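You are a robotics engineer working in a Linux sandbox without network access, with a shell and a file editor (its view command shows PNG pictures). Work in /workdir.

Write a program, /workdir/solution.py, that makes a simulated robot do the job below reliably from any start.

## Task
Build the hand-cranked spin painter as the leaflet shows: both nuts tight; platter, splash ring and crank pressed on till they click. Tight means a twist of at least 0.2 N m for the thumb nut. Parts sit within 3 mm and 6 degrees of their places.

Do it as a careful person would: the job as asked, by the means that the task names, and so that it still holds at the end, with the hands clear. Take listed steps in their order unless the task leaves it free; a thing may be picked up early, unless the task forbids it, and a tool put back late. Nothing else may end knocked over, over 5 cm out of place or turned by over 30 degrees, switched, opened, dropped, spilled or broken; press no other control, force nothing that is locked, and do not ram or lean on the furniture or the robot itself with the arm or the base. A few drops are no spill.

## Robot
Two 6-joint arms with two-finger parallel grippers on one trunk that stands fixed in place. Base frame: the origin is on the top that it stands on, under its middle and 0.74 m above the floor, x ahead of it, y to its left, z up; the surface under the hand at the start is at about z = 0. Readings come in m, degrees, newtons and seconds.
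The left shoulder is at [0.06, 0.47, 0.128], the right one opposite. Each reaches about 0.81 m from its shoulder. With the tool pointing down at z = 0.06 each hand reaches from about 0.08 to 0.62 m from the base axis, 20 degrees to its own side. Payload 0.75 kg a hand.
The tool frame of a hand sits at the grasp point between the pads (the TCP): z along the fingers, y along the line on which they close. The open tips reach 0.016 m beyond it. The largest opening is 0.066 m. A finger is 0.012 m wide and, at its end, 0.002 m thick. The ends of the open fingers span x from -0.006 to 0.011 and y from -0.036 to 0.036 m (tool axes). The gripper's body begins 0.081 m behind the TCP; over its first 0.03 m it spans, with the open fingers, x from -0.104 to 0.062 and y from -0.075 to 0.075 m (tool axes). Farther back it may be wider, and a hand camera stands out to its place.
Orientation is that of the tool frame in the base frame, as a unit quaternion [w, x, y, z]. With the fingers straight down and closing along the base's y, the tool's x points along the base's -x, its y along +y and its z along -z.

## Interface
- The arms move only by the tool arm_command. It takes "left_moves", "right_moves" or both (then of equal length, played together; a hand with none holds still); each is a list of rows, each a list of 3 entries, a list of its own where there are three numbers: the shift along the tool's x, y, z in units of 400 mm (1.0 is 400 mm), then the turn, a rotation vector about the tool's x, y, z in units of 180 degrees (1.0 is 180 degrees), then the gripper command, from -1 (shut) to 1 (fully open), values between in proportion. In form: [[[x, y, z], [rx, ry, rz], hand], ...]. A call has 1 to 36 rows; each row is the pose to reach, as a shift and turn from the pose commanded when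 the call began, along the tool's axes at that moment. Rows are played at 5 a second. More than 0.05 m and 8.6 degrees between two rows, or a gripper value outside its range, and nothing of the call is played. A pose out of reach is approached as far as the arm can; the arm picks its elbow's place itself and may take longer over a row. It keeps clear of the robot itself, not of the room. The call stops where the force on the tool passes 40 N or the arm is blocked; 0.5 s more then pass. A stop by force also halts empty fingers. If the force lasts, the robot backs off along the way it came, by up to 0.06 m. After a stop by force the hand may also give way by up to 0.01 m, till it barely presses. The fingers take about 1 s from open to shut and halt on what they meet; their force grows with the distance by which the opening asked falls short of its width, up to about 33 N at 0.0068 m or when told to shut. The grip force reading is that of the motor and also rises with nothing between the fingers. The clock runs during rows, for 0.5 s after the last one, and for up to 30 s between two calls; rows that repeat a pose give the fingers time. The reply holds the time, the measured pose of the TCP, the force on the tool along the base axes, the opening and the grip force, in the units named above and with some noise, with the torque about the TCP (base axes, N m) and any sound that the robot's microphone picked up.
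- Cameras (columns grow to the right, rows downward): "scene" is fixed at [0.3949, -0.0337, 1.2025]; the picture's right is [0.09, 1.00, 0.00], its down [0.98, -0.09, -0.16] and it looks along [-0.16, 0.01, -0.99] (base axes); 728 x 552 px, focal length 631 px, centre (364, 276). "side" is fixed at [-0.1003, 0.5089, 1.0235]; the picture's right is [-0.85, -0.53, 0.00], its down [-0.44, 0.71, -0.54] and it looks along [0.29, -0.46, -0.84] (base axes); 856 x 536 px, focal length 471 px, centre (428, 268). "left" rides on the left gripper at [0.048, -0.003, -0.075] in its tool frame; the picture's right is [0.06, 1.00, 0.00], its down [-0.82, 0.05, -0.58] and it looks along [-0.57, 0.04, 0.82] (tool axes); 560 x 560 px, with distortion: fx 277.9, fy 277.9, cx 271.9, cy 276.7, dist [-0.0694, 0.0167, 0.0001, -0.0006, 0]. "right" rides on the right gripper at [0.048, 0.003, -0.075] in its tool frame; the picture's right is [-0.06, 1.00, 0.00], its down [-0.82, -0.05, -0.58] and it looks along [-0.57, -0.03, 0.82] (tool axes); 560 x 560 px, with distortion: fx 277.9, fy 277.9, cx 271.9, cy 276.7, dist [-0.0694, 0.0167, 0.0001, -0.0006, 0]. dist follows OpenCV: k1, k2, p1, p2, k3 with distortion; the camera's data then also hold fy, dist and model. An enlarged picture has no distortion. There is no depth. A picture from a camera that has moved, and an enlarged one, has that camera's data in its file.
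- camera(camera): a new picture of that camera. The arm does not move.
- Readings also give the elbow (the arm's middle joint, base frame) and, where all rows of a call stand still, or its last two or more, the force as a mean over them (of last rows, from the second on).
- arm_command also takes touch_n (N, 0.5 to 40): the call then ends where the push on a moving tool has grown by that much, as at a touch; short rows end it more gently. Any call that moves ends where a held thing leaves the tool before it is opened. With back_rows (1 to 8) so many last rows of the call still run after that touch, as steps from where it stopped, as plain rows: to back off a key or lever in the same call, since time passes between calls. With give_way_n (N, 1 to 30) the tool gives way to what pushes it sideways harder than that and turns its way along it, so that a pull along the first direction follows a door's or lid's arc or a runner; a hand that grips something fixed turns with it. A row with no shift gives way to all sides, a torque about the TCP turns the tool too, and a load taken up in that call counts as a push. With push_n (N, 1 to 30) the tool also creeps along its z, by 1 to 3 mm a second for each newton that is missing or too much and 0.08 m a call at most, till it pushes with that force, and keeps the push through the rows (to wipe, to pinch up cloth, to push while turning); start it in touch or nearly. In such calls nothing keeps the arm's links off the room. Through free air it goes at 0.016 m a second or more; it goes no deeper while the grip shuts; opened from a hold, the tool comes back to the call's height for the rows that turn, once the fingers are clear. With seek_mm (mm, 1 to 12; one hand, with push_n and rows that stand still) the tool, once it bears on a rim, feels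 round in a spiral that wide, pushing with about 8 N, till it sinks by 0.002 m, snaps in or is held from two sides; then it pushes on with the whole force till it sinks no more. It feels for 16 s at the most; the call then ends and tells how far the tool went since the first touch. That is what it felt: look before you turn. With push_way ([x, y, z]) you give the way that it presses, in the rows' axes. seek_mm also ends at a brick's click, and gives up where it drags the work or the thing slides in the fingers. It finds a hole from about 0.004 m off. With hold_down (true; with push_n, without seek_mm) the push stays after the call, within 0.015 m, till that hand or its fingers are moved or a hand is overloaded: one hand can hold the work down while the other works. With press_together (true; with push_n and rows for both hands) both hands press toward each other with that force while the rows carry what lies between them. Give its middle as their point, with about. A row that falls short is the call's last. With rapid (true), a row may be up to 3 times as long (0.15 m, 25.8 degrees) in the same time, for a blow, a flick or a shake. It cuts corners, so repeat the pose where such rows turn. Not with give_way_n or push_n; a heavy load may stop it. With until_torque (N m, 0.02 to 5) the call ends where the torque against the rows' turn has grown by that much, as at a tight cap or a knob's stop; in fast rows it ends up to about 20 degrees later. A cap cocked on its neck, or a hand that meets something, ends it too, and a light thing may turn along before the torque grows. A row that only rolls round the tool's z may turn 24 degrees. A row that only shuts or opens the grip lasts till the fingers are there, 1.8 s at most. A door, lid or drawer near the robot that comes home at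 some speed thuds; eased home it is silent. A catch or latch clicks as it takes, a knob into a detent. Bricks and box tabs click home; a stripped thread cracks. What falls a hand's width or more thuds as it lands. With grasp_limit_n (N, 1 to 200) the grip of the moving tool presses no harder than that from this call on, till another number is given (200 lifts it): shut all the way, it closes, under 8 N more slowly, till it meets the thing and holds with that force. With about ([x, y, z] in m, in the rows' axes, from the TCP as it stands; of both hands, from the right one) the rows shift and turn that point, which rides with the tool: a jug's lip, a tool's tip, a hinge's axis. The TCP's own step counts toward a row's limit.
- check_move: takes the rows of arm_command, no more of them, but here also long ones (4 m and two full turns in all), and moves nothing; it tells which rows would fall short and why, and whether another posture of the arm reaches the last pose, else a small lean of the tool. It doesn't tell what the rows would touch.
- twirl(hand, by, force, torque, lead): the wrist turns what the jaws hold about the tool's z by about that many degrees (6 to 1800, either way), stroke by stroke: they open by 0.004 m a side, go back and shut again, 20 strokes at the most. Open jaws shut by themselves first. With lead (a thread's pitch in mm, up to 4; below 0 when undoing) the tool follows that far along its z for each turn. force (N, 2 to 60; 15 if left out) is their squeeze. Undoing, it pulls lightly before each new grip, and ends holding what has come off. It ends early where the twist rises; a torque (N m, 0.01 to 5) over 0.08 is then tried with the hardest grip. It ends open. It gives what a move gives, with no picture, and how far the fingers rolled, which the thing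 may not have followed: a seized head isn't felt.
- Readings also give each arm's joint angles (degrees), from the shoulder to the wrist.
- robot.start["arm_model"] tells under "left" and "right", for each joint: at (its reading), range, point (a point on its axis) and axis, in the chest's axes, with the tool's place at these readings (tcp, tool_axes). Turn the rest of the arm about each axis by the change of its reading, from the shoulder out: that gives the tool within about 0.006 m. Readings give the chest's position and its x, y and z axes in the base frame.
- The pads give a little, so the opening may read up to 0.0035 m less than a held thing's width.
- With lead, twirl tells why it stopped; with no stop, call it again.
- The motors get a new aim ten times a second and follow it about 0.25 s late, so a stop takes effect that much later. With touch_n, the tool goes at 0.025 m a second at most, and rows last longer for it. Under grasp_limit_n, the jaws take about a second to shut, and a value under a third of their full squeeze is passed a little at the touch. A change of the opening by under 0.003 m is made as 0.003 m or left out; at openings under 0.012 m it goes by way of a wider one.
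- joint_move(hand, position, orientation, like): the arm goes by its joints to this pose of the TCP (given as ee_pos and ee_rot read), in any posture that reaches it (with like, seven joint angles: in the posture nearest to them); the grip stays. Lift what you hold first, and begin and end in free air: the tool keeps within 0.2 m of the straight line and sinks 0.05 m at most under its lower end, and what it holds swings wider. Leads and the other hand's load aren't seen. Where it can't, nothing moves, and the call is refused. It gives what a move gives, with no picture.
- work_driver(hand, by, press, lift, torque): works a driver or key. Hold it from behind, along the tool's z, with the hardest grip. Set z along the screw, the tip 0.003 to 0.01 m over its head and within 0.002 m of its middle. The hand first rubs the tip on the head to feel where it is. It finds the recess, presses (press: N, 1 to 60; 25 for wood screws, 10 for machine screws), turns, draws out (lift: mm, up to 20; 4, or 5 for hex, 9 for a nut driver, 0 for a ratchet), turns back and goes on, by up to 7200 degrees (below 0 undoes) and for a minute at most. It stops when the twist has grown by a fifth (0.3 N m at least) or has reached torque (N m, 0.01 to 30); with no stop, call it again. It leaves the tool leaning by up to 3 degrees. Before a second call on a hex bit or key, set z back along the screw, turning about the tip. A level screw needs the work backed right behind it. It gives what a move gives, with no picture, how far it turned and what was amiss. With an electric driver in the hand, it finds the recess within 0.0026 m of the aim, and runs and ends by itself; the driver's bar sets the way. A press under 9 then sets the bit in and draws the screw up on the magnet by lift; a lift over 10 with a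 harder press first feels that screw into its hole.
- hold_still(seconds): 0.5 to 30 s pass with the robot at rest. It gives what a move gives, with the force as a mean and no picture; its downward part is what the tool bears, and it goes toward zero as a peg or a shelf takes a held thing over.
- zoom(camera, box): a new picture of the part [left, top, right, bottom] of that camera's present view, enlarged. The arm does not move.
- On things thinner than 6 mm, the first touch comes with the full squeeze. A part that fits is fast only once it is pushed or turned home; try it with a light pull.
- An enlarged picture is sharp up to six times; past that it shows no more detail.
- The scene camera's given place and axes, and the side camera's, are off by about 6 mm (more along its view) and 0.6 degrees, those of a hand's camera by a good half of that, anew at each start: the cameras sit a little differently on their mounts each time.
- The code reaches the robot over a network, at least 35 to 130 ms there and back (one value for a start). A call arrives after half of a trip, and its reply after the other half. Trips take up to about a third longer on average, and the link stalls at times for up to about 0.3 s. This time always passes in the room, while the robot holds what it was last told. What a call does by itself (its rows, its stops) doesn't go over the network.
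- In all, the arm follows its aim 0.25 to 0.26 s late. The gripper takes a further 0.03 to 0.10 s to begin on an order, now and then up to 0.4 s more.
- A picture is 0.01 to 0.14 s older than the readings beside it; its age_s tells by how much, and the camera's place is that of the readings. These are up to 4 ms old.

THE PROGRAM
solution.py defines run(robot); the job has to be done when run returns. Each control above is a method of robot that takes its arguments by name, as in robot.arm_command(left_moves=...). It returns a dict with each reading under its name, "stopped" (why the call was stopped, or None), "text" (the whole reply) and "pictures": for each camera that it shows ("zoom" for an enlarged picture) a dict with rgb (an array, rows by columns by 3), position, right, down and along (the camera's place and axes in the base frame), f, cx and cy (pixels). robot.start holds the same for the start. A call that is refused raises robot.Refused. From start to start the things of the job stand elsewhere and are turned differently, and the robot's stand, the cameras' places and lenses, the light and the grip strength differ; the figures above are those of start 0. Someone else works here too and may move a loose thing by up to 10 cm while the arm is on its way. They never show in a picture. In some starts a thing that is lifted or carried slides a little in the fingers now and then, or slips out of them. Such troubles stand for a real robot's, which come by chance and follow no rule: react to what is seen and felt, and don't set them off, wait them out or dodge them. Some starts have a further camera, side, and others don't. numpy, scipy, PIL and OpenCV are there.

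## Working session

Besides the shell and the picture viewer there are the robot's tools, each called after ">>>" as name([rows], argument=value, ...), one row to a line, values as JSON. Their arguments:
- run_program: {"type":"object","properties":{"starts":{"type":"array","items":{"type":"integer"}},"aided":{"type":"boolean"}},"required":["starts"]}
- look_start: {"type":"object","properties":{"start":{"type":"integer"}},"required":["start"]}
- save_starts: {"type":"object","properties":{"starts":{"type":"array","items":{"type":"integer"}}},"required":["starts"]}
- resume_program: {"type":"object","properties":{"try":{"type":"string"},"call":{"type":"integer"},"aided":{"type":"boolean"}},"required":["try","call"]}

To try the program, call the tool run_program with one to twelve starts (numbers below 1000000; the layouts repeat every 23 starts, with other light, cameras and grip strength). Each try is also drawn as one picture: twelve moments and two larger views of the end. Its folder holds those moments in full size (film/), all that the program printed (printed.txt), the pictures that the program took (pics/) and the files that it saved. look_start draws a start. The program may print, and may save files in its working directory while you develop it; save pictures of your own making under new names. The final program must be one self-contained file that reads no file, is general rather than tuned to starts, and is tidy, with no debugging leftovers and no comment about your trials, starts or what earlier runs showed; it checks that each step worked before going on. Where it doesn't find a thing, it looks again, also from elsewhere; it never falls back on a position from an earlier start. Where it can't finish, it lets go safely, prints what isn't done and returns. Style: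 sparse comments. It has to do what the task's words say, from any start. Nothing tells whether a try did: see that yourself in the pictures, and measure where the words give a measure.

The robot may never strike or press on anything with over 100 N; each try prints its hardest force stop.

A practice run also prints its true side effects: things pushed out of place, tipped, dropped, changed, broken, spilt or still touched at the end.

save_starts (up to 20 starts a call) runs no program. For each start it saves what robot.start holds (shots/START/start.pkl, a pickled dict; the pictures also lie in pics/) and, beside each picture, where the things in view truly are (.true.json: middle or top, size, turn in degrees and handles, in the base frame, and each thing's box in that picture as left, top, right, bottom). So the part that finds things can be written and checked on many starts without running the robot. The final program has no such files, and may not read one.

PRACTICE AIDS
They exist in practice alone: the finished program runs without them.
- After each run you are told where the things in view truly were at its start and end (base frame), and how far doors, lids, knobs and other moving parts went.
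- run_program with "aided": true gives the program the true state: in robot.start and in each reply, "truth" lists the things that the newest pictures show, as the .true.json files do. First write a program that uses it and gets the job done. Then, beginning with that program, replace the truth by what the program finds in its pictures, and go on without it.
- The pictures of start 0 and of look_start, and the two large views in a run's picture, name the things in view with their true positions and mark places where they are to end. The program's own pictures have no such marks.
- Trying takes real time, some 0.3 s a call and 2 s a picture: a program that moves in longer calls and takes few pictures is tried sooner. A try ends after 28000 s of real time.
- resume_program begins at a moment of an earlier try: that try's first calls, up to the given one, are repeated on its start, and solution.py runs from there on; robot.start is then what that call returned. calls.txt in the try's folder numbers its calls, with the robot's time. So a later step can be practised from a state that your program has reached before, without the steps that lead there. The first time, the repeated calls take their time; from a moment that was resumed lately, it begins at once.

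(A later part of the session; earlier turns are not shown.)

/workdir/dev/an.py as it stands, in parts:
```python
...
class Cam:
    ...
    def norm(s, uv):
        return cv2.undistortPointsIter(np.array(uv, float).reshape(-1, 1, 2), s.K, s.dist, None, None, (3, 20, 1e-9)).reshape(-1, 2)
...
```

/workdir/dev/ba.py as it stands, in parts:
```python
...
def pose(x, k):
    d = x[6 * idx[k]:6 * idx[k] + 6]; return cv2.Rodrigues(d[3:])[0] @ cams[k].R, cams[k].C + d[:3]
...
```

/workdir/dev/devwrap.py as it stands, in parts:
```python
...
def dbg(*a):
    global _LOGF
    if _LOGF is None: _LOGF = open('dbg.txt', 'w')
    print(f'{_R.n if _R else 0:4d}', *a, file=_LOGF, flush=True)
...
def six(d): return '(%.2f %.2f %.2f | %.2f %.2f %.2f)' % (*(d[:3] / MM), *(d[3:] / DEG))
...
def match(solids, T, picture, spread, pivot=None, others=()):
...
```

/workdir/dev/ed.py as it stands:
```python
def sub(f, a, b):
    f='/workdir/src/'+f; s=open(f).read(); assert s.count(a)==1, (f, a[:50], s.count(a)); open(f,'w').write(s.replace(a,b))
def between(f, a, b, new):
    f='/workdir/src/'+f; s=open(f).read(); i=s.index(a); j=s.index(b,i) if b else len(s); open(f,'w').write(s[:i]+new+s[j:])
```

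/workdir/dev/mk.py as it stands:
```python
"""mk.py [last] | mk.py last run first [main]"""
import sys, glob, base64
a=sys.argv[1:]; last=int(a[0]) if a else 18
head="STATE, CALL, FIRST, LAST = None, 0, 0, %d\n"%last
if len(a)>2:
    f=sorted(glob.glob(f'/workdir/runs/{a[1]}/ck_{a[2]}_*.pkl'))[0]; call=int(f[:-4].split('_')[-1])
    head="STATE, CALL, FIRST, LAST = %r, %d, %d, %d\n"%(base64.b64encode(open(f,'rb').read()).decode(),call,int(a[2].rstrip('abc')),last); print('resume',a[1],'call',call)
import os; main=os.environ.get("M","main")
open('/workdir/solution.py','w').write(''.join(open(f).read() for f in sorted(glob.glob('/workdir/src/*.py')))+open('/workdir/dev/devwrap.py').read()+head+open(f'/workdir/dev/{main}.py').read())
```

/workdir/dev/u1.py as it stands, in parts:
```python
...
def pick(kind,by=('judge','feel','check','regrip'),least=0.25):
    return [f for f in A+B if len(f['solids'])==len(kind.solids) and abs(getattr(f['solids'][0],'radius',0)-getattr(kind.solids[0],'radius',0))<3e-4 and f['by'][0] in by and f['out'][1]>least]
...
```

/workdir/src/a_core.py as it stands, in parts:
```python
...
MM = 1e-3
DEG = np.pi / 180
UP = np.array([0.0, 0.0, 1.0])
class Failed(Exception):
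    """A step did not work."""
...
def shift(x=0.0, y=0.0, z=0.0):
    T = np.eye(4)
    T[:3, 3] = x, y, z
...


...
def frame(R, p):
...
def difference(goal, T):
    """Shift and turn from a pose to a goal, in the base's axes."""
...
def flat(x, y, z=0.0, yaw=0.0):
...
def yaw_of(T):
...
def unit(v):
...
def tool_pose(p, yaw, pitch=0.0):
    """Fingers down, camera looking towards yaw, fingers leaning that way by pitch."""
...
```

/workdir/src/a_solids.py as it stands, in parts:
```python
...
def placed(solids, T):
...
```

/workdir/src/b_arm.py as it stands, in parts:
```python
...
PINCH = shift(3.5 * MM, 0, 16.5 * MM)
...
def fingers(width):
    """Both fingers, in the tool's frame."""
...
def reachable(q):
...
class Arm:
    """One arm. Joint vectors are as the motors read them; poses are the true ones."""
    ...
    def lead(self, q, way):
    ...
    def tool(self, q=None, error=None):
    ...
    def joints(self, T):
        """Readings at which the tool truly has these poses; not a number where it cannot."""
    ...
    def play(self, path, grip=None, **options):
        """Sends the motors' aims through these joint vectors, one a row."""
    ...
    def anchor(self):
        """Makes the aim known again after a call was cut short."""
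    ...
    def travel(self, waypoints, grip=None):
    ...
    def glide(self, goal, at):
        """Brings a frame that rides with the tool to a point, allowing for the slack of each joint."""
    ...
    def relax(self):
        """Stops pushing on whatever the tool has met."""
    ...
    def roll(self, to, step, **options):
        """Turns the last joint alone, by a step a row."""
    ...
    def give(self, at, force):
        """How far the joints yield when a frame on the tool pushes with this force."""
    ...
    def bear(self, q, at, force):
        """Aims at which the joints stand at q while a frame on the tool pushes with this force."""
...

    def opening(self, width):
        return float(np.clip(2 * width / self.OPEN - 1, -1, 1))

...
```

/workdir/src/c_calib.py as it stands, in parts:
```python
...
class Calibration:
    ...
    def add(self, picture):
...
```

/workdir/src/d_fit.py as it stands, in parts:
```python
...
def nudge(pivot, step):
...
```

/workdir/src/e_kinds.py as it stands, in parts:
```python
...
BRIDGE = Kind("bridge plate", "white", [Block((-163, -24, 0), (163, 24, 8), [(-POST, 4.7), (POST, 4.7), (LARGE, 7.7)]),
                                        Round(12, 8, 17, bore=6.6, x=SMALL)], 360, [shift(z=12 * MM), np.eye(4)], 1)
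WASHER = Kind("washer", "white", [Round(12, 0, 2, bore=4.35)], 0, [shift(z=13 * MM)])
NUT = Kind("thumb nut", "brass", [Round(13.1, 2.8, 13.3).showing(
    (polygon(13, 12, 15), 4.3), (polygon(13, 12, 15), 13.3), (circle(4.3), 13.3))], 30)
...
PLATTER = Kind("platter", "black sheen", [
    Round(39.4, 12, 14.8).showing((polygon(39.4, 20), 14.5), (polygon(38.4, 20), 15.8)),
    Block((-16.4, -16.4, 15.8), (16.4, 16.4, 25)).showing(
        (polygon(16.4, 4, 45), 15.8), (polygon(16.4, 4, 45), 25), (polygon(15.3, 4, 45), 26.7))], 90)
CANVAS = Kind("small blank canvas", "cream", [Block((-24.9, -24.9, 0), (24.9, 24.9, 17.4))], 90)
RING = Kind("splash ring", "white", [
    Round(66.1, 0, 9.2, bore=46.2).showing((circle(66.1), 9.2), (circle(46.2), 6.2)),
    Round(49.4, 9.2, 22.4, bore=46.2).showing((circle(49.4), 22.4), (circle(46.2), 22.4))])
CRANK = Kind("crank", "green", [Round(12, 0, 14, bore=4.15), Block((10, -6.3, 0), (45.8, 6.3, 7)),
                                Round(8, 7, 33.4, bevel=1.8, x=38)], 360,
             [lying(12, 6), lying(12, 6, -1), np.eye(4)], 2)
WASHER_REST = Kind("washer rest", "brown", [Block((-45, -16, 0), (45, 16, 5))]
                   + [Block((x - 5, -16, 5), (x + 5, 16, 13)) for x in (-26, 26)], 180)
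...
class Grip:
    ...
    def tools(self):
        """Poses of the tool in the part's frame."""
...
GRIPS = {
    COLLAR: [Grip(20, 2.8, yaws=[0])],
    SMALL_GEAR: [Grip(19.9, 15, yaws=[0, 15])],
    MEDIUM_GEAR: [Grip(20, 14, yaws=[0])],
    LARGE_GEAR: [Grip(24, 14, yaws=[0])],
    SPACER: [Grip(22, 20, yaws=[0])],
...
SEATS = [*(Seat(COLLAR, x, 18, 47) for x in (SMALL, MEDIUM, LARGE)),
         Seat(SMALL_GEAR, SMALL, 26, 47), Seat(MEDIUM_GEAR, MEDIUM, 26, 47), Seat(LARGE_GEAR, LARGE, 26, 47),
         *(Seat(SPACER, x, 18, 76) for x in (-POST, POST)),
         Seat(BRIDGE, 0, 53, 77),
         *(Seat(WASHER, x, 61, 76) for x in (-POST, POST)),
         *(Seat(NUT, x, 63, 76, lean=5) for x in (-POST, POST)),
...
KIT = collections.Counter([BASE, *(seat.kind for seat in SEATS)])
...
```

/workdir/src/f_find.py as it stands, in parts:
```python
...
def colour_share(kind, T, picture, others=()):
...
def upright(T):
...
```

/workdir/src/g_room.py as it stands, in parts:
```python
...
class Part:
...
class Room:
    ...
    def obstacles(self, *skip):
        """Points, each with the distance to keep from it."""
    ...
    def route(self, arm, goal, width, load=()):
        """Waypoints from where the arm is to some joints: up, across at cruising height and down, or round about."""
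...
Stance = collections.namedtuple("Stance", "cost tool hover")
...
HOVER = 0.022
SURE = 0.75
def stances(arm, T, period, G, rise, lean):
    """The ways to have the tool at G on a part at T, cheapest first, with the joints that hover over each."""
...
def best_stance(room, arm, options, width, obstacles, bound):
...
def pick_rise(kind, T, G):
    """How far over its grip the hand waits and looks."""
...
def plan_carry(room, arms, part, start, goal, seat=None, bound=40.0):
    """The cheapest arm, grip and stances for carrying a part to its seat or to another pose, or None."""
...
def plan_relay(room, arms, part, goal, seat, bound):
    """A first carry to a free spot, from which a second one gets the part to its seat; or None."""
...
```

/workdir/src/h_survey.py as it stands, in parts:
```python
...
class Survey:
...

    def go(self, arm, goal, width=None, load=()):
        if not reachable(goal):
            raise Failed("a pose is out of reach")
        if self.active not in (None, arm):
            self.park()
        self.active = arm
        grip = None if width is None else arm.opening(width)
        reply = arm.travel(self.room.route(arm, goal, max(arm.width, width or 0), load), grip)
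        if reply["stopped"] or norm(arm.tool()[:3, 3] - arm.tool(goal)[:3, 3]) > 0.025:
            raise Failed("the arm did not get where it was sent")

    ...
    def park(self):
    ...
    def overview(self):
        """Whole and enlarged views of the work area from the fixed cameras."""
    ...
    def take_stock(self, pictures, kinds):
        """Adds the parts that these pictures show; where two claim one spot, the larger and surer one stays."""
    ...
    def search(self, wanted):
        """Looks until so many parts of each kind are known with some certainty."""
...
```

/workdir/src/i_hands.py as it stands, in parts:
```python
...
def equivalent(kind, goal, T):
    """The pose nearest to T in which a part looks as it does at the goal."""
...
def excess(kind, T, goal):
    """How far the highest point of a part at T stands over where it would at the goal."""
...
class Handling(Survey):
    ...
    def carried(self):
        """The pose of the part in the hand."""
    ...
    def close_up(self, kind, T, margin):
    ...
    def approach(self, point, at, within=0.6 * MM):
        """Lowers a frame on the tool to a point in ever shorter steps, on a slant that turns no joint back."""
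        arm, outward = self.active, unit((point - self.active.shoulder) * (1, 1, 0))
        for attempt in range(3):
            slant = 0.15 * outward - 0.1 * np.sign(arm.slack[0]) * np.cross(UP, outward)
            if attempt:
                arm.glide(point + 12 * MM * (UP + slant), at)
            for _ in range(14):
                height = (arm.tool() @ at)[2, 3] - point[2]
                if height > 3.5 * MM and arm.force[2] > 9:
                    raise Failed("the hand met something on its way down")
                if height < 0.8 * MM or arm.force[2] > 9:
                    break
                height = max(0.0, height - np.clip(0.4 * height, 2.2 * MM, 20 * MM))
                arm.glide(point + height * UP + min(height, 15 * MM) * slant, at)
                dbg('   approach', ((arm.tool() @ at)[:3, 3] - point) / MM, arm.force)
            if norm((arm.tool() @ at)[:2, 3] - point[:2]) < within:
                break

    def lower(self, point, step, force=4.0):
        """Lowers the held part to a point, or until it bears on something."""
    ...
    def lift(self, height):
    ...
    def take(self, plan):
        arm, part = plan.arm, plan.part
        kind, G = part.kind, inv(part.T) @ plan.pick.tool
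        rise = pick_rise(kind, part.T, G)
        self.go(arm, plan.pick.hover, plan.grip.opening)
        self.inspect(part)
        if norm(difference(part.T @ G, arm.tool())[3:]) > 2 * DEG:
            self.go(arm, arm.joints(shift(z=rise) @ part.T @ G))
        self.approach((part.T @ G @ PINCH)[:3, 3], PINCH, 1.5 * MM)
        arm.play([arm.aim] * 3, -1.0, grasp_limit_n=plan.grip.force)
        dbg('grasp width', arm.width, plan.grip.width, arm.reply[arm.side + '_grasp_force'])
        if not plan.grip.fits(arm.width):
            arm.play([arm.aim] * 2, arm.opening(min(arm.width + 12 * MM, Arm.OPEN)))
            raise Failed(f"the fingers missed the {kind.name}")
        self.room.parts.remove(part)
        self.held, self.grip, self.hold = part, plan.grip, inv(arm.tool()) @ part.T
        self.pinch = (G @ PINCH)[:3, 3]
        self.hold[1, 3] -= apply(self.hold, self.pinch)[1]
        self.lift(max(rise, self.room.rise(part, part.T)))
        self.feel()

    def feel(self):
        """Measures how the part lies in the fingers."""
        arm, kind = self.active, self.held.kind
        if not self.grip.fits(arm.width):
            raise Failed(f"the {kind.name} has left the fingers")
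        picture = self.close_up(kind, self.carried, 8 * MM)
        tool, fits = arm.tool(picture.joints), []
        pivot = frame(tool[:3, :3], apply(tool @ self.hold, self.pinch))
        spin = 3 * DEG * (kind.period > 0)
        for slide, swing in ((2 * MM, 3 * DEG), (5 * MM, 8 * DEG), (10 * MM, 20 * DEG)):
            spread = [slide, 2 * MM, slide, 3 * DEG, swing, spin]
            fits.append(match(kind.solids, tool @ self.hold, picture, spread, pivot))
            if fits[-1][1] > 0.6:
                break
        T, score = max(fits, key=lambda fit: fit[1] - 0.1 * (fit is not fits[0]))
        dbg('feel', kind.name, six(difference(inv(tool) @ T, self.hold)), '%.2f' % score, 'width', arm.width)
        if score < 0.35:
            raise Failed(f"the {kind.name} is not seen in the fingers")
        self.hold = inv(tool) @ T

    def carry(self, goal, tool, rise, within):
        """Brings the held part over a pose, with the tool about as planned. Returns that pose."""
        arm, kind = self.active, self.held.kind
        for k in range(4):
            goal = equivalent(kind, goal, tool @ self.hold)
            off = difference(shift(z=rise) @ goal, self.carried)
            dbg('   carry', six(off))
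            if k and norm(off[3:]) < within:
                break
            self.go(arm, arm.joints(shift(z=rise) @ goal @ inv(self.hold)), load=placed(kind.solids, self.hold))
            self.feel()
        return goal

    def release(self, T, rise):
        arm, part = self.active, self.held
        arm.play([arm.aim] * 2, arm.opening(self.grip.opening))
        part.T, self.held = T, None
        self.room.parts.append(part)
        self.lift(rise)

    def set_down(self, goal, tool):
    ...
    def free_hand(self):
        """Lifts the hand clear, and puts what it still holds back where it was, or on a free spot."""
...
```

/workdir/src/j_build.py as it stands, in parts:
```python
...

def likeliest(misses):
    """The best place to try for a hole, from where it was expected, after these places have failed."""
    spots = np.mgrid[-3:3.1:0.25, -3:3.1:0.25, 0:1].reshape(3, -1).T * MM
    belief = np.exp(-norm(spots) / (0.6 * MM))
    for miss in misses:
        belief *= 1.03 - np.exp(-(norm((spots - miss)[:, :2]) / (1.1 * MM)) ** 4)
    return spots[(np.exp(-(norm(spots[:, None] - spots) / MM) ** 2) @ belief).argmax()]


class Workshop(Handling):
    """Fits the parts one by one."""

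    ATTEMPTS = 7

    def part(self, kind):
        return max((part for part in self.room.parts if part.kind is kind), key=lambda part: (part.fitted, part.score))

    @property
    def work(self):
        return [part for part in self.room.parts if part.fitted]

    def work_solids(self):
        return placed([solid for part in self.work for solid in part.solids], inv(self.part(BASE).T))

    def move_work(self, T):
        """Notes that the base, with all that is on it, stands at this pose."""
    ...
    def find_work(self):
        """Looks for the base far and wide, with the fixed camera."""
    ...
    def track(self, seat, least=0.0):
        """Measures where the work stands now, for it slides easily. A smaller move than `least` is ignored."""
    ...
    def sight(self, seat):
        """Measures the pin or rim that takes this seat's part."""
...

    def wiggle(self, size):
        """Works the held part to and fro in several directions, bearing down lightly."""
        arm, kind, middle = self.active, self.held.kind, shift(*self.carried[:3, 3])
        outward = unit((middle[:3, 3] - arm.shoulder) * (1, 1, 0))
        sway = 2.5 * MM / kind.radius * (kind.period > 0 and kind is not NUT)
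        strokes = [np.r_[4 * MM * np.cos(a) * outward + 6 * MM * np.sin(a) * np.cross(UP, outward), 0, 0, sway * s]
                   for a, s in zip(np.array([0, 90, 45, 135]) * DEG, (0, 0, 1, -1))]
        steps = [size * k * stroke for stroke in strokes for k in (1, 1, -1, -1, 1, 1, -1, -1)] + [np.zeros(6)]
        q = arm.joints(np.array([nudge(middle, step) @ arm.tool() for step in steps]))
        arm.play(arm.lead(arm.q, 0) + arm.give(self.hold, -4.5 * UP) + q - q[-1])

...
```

```bash
cd /workdir/dev; cat > /tmp/e.py <<'EOF'
import sys; sys.path.insert(0,'/workdir/dev')
from ed import *
# survey.go: optional last leg
sub('h_survey.py','''    def go(self, arm, goal, width=None, load=()):
        if not reachable(goal):''','''    def go(self, arm, goal, width=None, load=(), by=None):
        if not reachable(goal):''')
sub('h_survey.py','''        reply = arm.travel(self.room.route(arm, goal, max(arm.width, width or 0), load), grip)
''','''        stops = [goal] if by is None or not reachable(by) else [by, goal]
        reply = arm.travel(self.room.route(arm, stops[0], max(arm.width, width or 0), load) + stops[1:], grip)
''')
# handling
sub('i_hands.py','''        arm, outward = self.active, unit((point - self.active.shoulder) * (1, 1, 0))
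''','''        arm, outward = self.active, self.active.outward(point)
''')
sub('b_arm.py','''    def opening(self, width):''','''    def outward(self, point):
        return unit((point - self.shoulder) * (1, 1, 0))

    def opening(self, width):''')
sub('i_hands.py','''        self.lift(max(rise, self.room.rise(part, part.T)))
        self.feel()
''','''        self.lift(max(rise, self.room.rise(part, part.T)))
        if not self.feel():
            raise Failed(f"the {kind.name} is not seen in the fingers")
''')
sub('i_hands.py','''"""Measures how the part lies in the fingers."""''','''"""Measures how the part lies in the fingers, and tells whether the picture showed it."""''')
between('i_hands.py','''        T, score = max(fits, key=lambda fit: fit[1] - 0.1''','''    def release(''','''        T, score = max(fits, key=lambda fit: fit[1] - 0.1 * (fit is not fits[0]))
        dbg('feel', kind.name, six(difference(inv(tool) @ T, self.hold)), '%.2f' % score, 'width', arm.width)
        seen = score > (0.35 if T is fits[0][0] else 0.48)
        if seen:
            self.hold = inv(tool) @ T
        return seen

    def carry(self, goal, tool, rise, within):
        """Brings the held part down over a pose, with the tool about as planned. Returns that pose."""
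        arm, kind = self.active, self.held.kind
        for k in range(4):
            goal = equivalent(kind, goal, tool @ self.hold)
            off = difference(shift(z=rise) @ goal, self.carried)
            dbg('   carry', six(off))
            if k and norm(off[3:]) < within:
                break
            hover = shift(z=rise) @ goal @ inv(self.hold)
            higher = shift(*12 * MM * (UP + 0.15 * arm.outward(goal[:3, 3]))) @ hover
            self.go(arm, arm.joints(hover), load=placed(kind.solids, self.hold), by=arm.joints(higher))
            self.feel()
        return goal

''')
between('j_build.py','    def wiggle(self, size):',None,'''    def upright(self, goal):
        """The tool's pose that holds the part where it is, but turned as at the goal."""
        return frame(goal[:3, :3], self.carried[:3, 3]) @ inv(self.hold)

    def wiggle(self, goal, size):
        """Works the held part to and fro in several directions, bearing down lightly."""
        arm, kind, middle = self.active, self.held.kind, shift(*self.carried[:3, 3])
        outward = arm.outward(middle[:3, 3])
        sway = 2.5 * MM / kind.radius * (kind.period > 0)
        strokes = [np.r_[4 * MM * np.cos(a) * outward + 6 * MM * np.sin(a) * np.cross(UP, outward), 0, 0, sway * s]
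                   for a, s in zip(np.array([0, 90, 45, 135]) * DEG, (0, 0, 1, -1))]
        steps = [size * k * stroke for stroke in strokes for k in (1, 1, -1, -1, 1, 1, -1, -1)] + [np.zeros(6)]
        q = arm.joints(np.array([nudge(middle, step) @ self.upright(goal) for step in steps]))
        arm.play(arm.lead(q, 0) + arm.give(self.hold, -4.5 * UP))

    def sink(self, goal, height):
        """Slides the held part down to a height over its seat, wiggling it where it catches."""
        for size in (0, 0.8, 1.0, 1.3, 1.0, 1.5):
            if size:
                self.wiggle(goal, size)
                dbg('wiggled', size, six(difference(self.carried, goal)), self.active.force)
            self.lower(np.r_[self.carried[:2, 3], goal[2, 3] + height], 4 * MM, 4 + 3 * size)
            self.feel()
            dbg('sunk', '%.1f' % (height / MM), six(difference(self.carried, goal)), '%.1f' % (excess(self.held.kind, self.carried, goal) / MM - height / MM), self.active.force)
            if excess(self.held.kind, self.carried, goal) < height + 2.8 * MM:
                return
        raise Failed(f"the {self.held.kind.name} does not go down")

    def enter(self, seat, tool):
        """Sets the held part on its pin, trying elsewhere where it meets the rim. Returns the pose to go on to."""
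        kind, misses = seat.kind, []
        leeway = (0.6 if kind.radius > 0.06 else 1.2) * DEG
        goal = self.carry(self.goal(seat), tool, self.room.rise(self.held, self.goal(seat)), leeway)
        for _ in range(8):
            self.track(seat, (0.7 if misses else 1.2) * MM)
            goal = equivalent(kind, self.goal(seat), goal)
            aim = goal[:3, 3] + likeliest(misses)
            self.approach(aim + (seat.depth + 2 * MM) * UP, self.hold, 0.8 * MM)
            self.lower(aim + max(seat.depth - 4.5 * MM, MM) * UP, 2.2 * MM, 3.0)
            self.feel()
            dbg('peck', (aim - goal[:3, 3])[:2] / MM, six(difference(self.carried, goal)), '%.1f' % ((excess(kind, self.carried, goal) - seat.depth) / MM), self.active.force)
            if excess(kind, self.carried, goal) < max(seat.depth - 2.4 * MM, 4 * MM):
                return goal
            misses.append(self.carried[:3, 3] - goal[:3, 3])
            self.lift(11 * MM)
            self.feel()
            if norm(difference(goal, self.carried)[3:]) > 1.3 * leeway:
                goal = self.carry(goal, tool, seat.depth + 14 * MM, leeway)
        raise Failed(f"the {kind.name} does not go on")

    def press(self, joints):
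        """Bears down ever harder, in the posture that `joints` gives, until something clicks."""
        arm = self.active
        arm.sounds.clear()
        for force in (6, 10, 14, 18, 22, 26, 30, 33, 36, 46):
            reply = arm.play(np.linspace(arm.aim, arm.bear(joints(), PINCH, -force * UP), 4)[1:])
            dbg('   press', force, (arm.tool() @ PINCH)[:3, 3] / MM, arm.force, arm.width)
            if reply["stopped"] or arm.sounds:
                break
        arm.relax()
        return bool(arm.sounds)

    def stand_over(self, T, period, tools, rise, opening, skip=()):
        """Brings the better placed hand over a pose, ready to take one of these tool poses on it."""
        room, best = self.room, (Stance(60, None, None), None)
        for arm, G in itertools.product(self.arms.values(), tools):
            options = stances(arm, T, period, G, rise, 62 * DEG)
            if stance := best_stance(room, arm, options, opening, room.obstacles(*skip), best[0].cost):
                best = stance, arm
        stance, arm = best
        if arm is None:
            raise Failed("no hand can get there")
        room.tried.append(stance.tool)
        self.go(arm, stance.hover, opening)

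    def press_ring(self, seat, ring):
        """The ring only snaps under a push through its middle, so the open fingers wedge into its opening."""
        top, middle = shift(z=RING.height) @ flat(*ring.T[:3, 3], yaw_of(self.part(CANVAS).T)), shift(2.5 * MM)
        self.stand_over(top, CANVAS.period, [tool_pose((0, 0, 0), 0) @ inv(middle)], 35 * MM, Arm.OPEN, [ring])
        arm = self.active
        ring.T, score = match(RING.solids, ring.T, self.close_up(RING, ring.T, 10 * MM), [4 * MM, 4 * MM, 0, 0, 0, 0])
        if score < 0.4:
            raise Failed("the splash ring is not seen on the tub")
        point = ring.T[:3, 3] + RING.height * UP
        self.approach(point, middle, MM)
        for depth in np.arange(2, 12, 2) * MM:
            if arm.force[2] < 5:
                arm.glide(point - depth * UP, middle)
                dbg('   down', ((arm.tool() @ middle)[:3, 3] - point) / MM, arm.force, arm.width)
        clicked = arm.force[2] > 3 and self.press(lambda: arm.q)
        arm.play([arm.aim] * 2, arm.opening(Arm.OPEN - 7 * MM))
        self.lift(45 * MM)
        return clicked

    def regrip(self, nut, hub):
        """Opens, turns the hand back as far as it goes and takes the nut again. Returns the wrist's own drag."""
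        arm = self.active
        arm.play([arm.aim], arm.opening(GRIPS[NUT][0].opening))
        arm.anchor()
        arm.roll(-140 * DEG, 22 * DEG)
        drag = -arm.twist
        T, score = match(NUT.solids, nut.T, self.close_up(NUT, nut.T, 6 * MM), [4 * MM, 4 * MM, 2 * MM, 0, 0, 15 * DEG])
        dbg('nut', pose(T), '%.2f' % score, 'hub', (arm.tool() @ hub)[:3, 3] / MM, '%.2f' % arm.twist)
        if score < 0.3:
            raise Failed("the thumb nut is not seen on its post")
        nut.T, point = T, np.r_[T[:2, 3], 66 * MM]
        if np.any(abs((arm.tool() @ hub)[:3, 3] - point) > np.array([1.2, 1.2, 2]) * MM):
            arm.glide(point + 8 * MM * UP, hub)
            self.approach(point, hub, MM)
        arm.play([arm.aim] * 3, -1.0, grasp_limit_n=200)
        dbg('  gripped', (arm.tool() @ hub)[:3, 3] / MM, arm.width, '%.2f' % arm.twist, arm.force)
        if not GRIPS[NUT][0].fits(arm.width):
            raise Failed("the fingers missed the thumb nut")
        return drag

    def tighten(self, enough):
        """Turns on, a little at a time, and returns the greatest twist that the wrist gave."""
        arm, twists = self.active, [0.0]
        while len(twists) < 11 and np.mean(twists[-2:]) < enough and arm.aim[5] < 160 * DEG:
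            arm.roll(arm.aim[5] + 4 * DEG, 22 * DEG)
            twists.append(arm.twist)
        arm.roll(arm.q[5], 22 * DEG)
        dbg('tighten', np.array(twists), arm.width)
        return np.convolve(twists, (0.5, 0.5)).max()

    def screw(self, seat, nut):
        """Runs the nut down its post stroke by stroke, and tightens it."""
        arm, grip, drags, borne = self.active, GRIPS[NUT][0], [], None
        if (arm.tool() @ PINCH)[2, 3] > nut.T[2, 3] + NUT.height:
            self.stand_over(nut.T, 0, [tool_pose((0, 0, 3 * MM), 0) @ inv(HUB)], HOVER, grip.opening, [nut])
            arm = self.active
        for _ in range(18):
            drags.append(self.regrip(nut, HUB if borne is None else shift(MM) @ HUB))
            if borne is None:
                start = arm.q[5]
                borne = [] if arm.roll(155 * DEG, 12 * DEG, until_torque=0.12)["stopped"] else None
                nut.T = shift(z=-1.25 * MM * (arm.q[5] - start) / (2 * np.pi)) @ nut.T
                dbg('stroke', '%.0f %.2f' % ((arm.q[5] - start) / DEG, arm.twist), arm.force, arm.width)
                continue
            drag = max(0.05, np.median(drags))
            borne.append(self.tighten(drag + 0.32) - drag)
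            if max(borne) > (0.29 if len(borne) < 3 else 0.23):
                break
            if borne[-1] < 0.1:
                borne = None
        arm.play([arm.aim] * 2, arm.opening(grip.opening))
        self.lift(HOVER + NUT.height)
        return max(borne or [0]) > 0.23

    def spot(self, seat):
        """Looks for a part on or over a seat. Returns its pose and how well the picture agrees."""
        kind = seat.kind
        self.track(seat)
        goal, others = self.goal(seat), [solid for part in self.work for solid in part.solids]
        tilt, spin = 3 * DEG * (kind.radius > 0.035), min(kind.period / 2, 15 * DEG if kind is not PLATTER else 45 * DEG)
        picture = self.close_up(kind, shift(z=seat.depth / 2) @ goal, 10 * MM + seat.depth / 2)
        fits = []
        for height in np.arange(0, seat.depth + 3 * MM, 8 * MM):
            fits.append(match(kind.solids, shift(z=height) @ goal, picture, [MM, MM, 5 * MM, tilt, tilt, spin], others=others))
            if fits[0][1] > 0.6:
                break
        T, score = max(fits, key=lambda fit: fit[1] - 0.08 * (fit is not fits[0]))
        dbg('check', kind.name, six(difference(T, equivalent(kind, goal, T))), '%.2f %.2f' % (score, colour_share(kind, T, picture, others)), 'excess %.1f' % (excess(kind, T, goal) / MM))
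        return T, score * (colour_share(kind, T, picture, others) > 0.2)

    def seated(self, seat, looking=False):
        """The part that is on a seat's pin, if any; looks from other sides where the first view leaves doubt."""
        kind, goal, grip, views = seat.kind, self.goal(seat), GRIPS[seat.kind][0], []
        self.room.parts = [part for part in self.room.parts if part.fitted or part.kind is not kind
                           or norm(part.T[:2, 3] - goal[:2, 3]) > 15 * MM]
        for k in range(3):
            if k or not looking:
                rise = pick_rise(kind, goal, grip.tools()[0]) + seat.depth
                self.stand_over(goal, seat.period, grip.tools(), rise, grip.opening)
            views.append(self.spot(seat))
            if views[-1][1] > 0.55:
                break
        T, score = max(views, key=lambda view: view[1])
        if score > 0.45:
            self.room.parts.append(Part(kind, T, 2.0))
            return self.room.parts[-1]
        return None

    def plan(self, seat, stray=None):
        """The next carry: straight to the seat, or by way of a free spot where that spares an awkward reach."""
        room, arms, goal = self.room, self.arms.values(), self.goal(seat)
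        fitted = sum(part.kind is seat.kind for part in self.work)
        self.search({seat.kind: fitted + 1})
        loose = [part for part in room.parts if part.kind is seat.kind and not part.fitted]
        loose = sorted(loose, key=lambda part: -part.score)[:KIT[seat.kind] - fitted]
        loose = [stray] if stray else [part for part in loose if part.score > SURE] or loose
        plans = [plan for part in loose if (plan := plan_carry(room, arms, part, part.T, goal, seat))]
        best = min(plans, key=lambda plan: plan.cost, default=None)
        bound = best.cost - (25 if seat.kind in (WASHER, BRIDGE) else 4) if best else 60
        if bound > 0:
            best = next(filter(None, (plan_relay(room, arms, part, goal, seat, bound) for part in loose)), best)
        if best is None:
            raise Failed(f"no hand can bring the {seat.kind.name}" if loose else f"the {seat.kind.name} is not found")
        dbg('plan', seat.kind.name, pose(best.part.T), 'direct' if best.seat else 'relay ' + pose(best.goal), best.arm.side, '%.1f %.1f %.1f' % (best.cost, best.pick.cost, best.place.cost), (best.arm.joints(best.pick.tool) / DEG).round(), (best.arm.joints(best.place.tool) / DEG).round())
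        room.tried += [best.pick.tool, best.place.tool]
        return best

    def bring(self, seat, stray):
        """Fetches a part, or takes the one that is caught over the seat, and slides it home."""
        kind = seat.kind
        for _ in range(3):
            if (plan := self.plan(seat, stray)).seat:
                break
            self.take(plan)
            self.set_down(plan.goal, plan.place.tool)
        else:
            raise Failed(f"the {kind.name} cannot be brought into reach")
        if norm(plan.part.T[:2, 3] - self.goal(seat)[:2, 3]) > 15 * MM:
            self.go(plan.arm, plan.place.hover, plan.grip.opening)
            self.sight(seat)
        self.take(plan)
        self.tried_seat = seat
        goal = self.enter(seat, plan.place.tool)
        if kind not in (NUT, RING):
            self.sink(goal, MM + max(0.0, 2 * MM - plan.grip.place[2]))
        if kind in (PLATTER, CRANK) and self.press(lambda: plan.arm.joints(self.upright(goal))):
            self.fastened.add(seat)
        self.release(self.carried if kind is NUT else goal, self.room.rise(plan.part, goal))

    def home(self, seat, part):
        """Whether a part is as far on as it gets before it is screwed or wedged down."""
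        off = difference(part.T, equivalent(part.kind, self.goal(seat), part.T))
        if part.kind is NUT:
            return off[2] < 10 * MM
        pressed = part.kind not in (PLATTER, CRANK) or seat in self.fastened
        return seat in self.fastened or pressed and excess(part.kind, part.T, self.goal(seat)) < 2.6 * MM

    def fit(self, seat):
        kind = seat.kind
        part = self.seated(seat) if self.tried_seat is seat else None
        if not (part and self.home(seat, part)):
            self.bring(seat, part)
            part = self.seated(seat, looking=True)
            if not (part and self.home(seat, part)):
                raise Failed(f"the {kind.name} is not on its seat")
        if kind in (NUT, RING) and seat not in self.fastened:
            if not (self.screw if kind is NUT else self.press_ring)(seat, part):
                raise Failed(f"the {kind.name} is not fast")
            self.fastened.add(seat)
            part = self.seated(seat, looking=True)
            if not part or excess(kind, part.T, self.goal(seat)) > 2.6 * MM:
                self.fastened.remove(seat)
                raise Failed(f"the {kind.name} is not all the way down")
        part.T, part.fitted = flat(*part.T[:2, 3], self.goal(seat)[2, 3], yaw_of(part.T)), True

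    def regroup(self, seat):
        """After a step has failed: frees the hand, steps back and takes stock again."""
        self.free_hand()
        self.park()
        self.find_work()
        for part in self.room.parts:
            part.score *= 1.0 if part.fitted else 0.85
        self.take_stock(self.overview(), [*{later.kind for later in SEATS[SEATS.index(seat):]}, WASHER_REST])

    def persist(self, seat):
        self.room.tried = []
        for attempt in range(self.ATTEMPTS):
            try:
                if attempt:
                    self.regroup(seat)
                return self.fit(seat)
            except (Failed, self.robot.Refused) as trouble:
                dbg('TROUBLE', trouble)
                print(f"{seat.kind.name}: {trouble}")
        raise Failed(f"the {seat.kind.name} could not be fitted")
''')
sub('j_build.py','''    ATTEMPTS = 7
''','''    ATTEMPTS = 7

    def __init__(self, robot):
        super().__init__(robot)
        self.tried_seat, self.fastened = None, set()
''')
sub('j_build.py','''def likeliest(''','''HUB = shift(0.3 * MM, 0, PINCH[2, 3])


def likeliest(''')
EOF
python /tmp/e.py; python mk.py; python names.py; sed -n 1,14p ../src/j_build.py
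```

```text
undefined set()
attrs set()
unused {'persistent_id', 'run', 'persistent_load', 'inverted'}


# ---------------------------------------------------------------- building

HUB = shift(0.3 * MM, 0, PINCH[2, 3])


def likeliest(misses):
    """The best place to try for a hole, from where it was expected, after these places have failed."""
    spots = np.mgrid[-3:3.1:0.25, -3:3.1:0.25, 0:1].reshape(3, -1).T * MM
    belief = np.exp(-norm(spots) / (0.6 * MM))
    for miss in misses:
        belief *= 1.03 - np.exp(-(norm((spots - miss)[:, :2]) / (1.1 * MM)) ** 4)
    return spots[(np.exp(-(norm(spots[:, None] - spots) / MM) ** 2) @ belief).argmax()]
```

```bash
cd /workdir; ls; ls dev src; wc -l src/*; cat dev/mk.py; cat dev/main.py
```

```text
dev
pics
runs
shots
solution.py
src
start0
v
dev:
an.py
ba.py
base0.py
c1.py
calrun.py
col.pkl
d1.py
d2.py
d3.py
devwrap.py
dims.py
e1.py
e10.py
e11.py
e12.py
e2.py
e3.py
e4.py
e5.py
e6.py
e7.py
e8.py
e9.py
ed.py
f1.py
f2.py
fitk.py
g1.py
g2.py
g3.pkl
g3.py
g4.py
h1.py
h2.py
kin0.py
l1.py
l2.py
l3.py
lg.py
lib.py
m1.py
m2.py
main.py
mk.py
mont.py
names.py
q1.py
q2.py
q3.py
q4.py
q5.py
q6.py
r1.py
r2.py
r3.py
s.sh
stiff.py
t1.py
t2.py
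t3.py
t4.py
t5.py
t6.py
tq.py
tune.py
u1.py
u2.py
u3.py
vf.py
w1.py
w2.py
w3.py
x1.py
x2.py
x3.py
x4.py
x5.py
x6.py

src:
a_core.py
a_solids.py
b_arm.py
c_calib.py
d_fit.py
e_kinds.py
f_find.py
g_room.py
h_survey.py
i_hands.py
j_build.py
  152 src/a_core.py
  161 src/a_solids.py
  240 src/b_arm.py
   97 src/c_calib.py
   94 src/d_fit.py
  120 src/e_kinds.py
  140 src/f_find.py
  219 src/g_room.py
  166 src/h_survey.py
  168 src/i_hands.py
  375 src/j_build.py
 1932 total
"""mk.py [last] | mk.py last run first [main]"""
import sys, glob, base64
a=sys.argv[1:]; last=int(a[0]) if a else 18
head="STATE, CALL, FIRST, LAST = None, 0, 0, %d\n"%last
if len(a)>2:
    f=sorted(glob.glob(f'/workdir/runs/{a[1]}/ck_{a[2]}_*.pkl'))[0]; call=int(f[:-4].split('_')[-1])
    head="STATE, CALL, FIRST, LAST = %r, %d, %d, %d\n"%(base64.b64encode(open(f,'rb').read()).decode(),call,int(a[2].rstrip('abc')),last); print('resume',a[1],'call',call)
import os; main=os.environ.get("M","main")
open('/workdir/solution.py','w').write(''.join(open(f).read() for f in sorted(glob.glob('/workdir/src/*.py')))+open('/workdir/dev/devwrap.py').read()+head+open(f'/workdir/dev/{main}.py').read())

def run(robot):
    robot = Recorder(robot); t = time.time(); k = -1
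    try:
        if STATE:
            ws = loads(base64.b64decode(STATE)); robot.n = CALL
        else:
            ws = Workshop(robot); ws.prepare(); ws.part(BASE).fitted = True
            for p in ws.room.parts: dbg(p.kind.name, pose(p.T), round(p.score, 2))
        ws.ATTEMPTS = 4
        for k in range(FIRST, LAST):
            checkpoint(ws, k); dbg('==== seat', k, SEATS[k].kind.name, 'real', round(time.time() - t), 'clock', robot.t)
            try: ws.persist(SEATS[k])
            except Failed:
                print('GAVE UP', k); dbg('GAVE UP'); ws.free_hand()
                if k < 9: raise
        checkpoint(ws, LAST); ws.park(); ws.overview(); print('done', robot.t, round(time.time() - t))
    except Exception:
        dbg(traceback.format_exc()); print(k, traceback.format_exc()[-80:]); checkpoint(ws, 'x')
    finally:
        robot.save()
```

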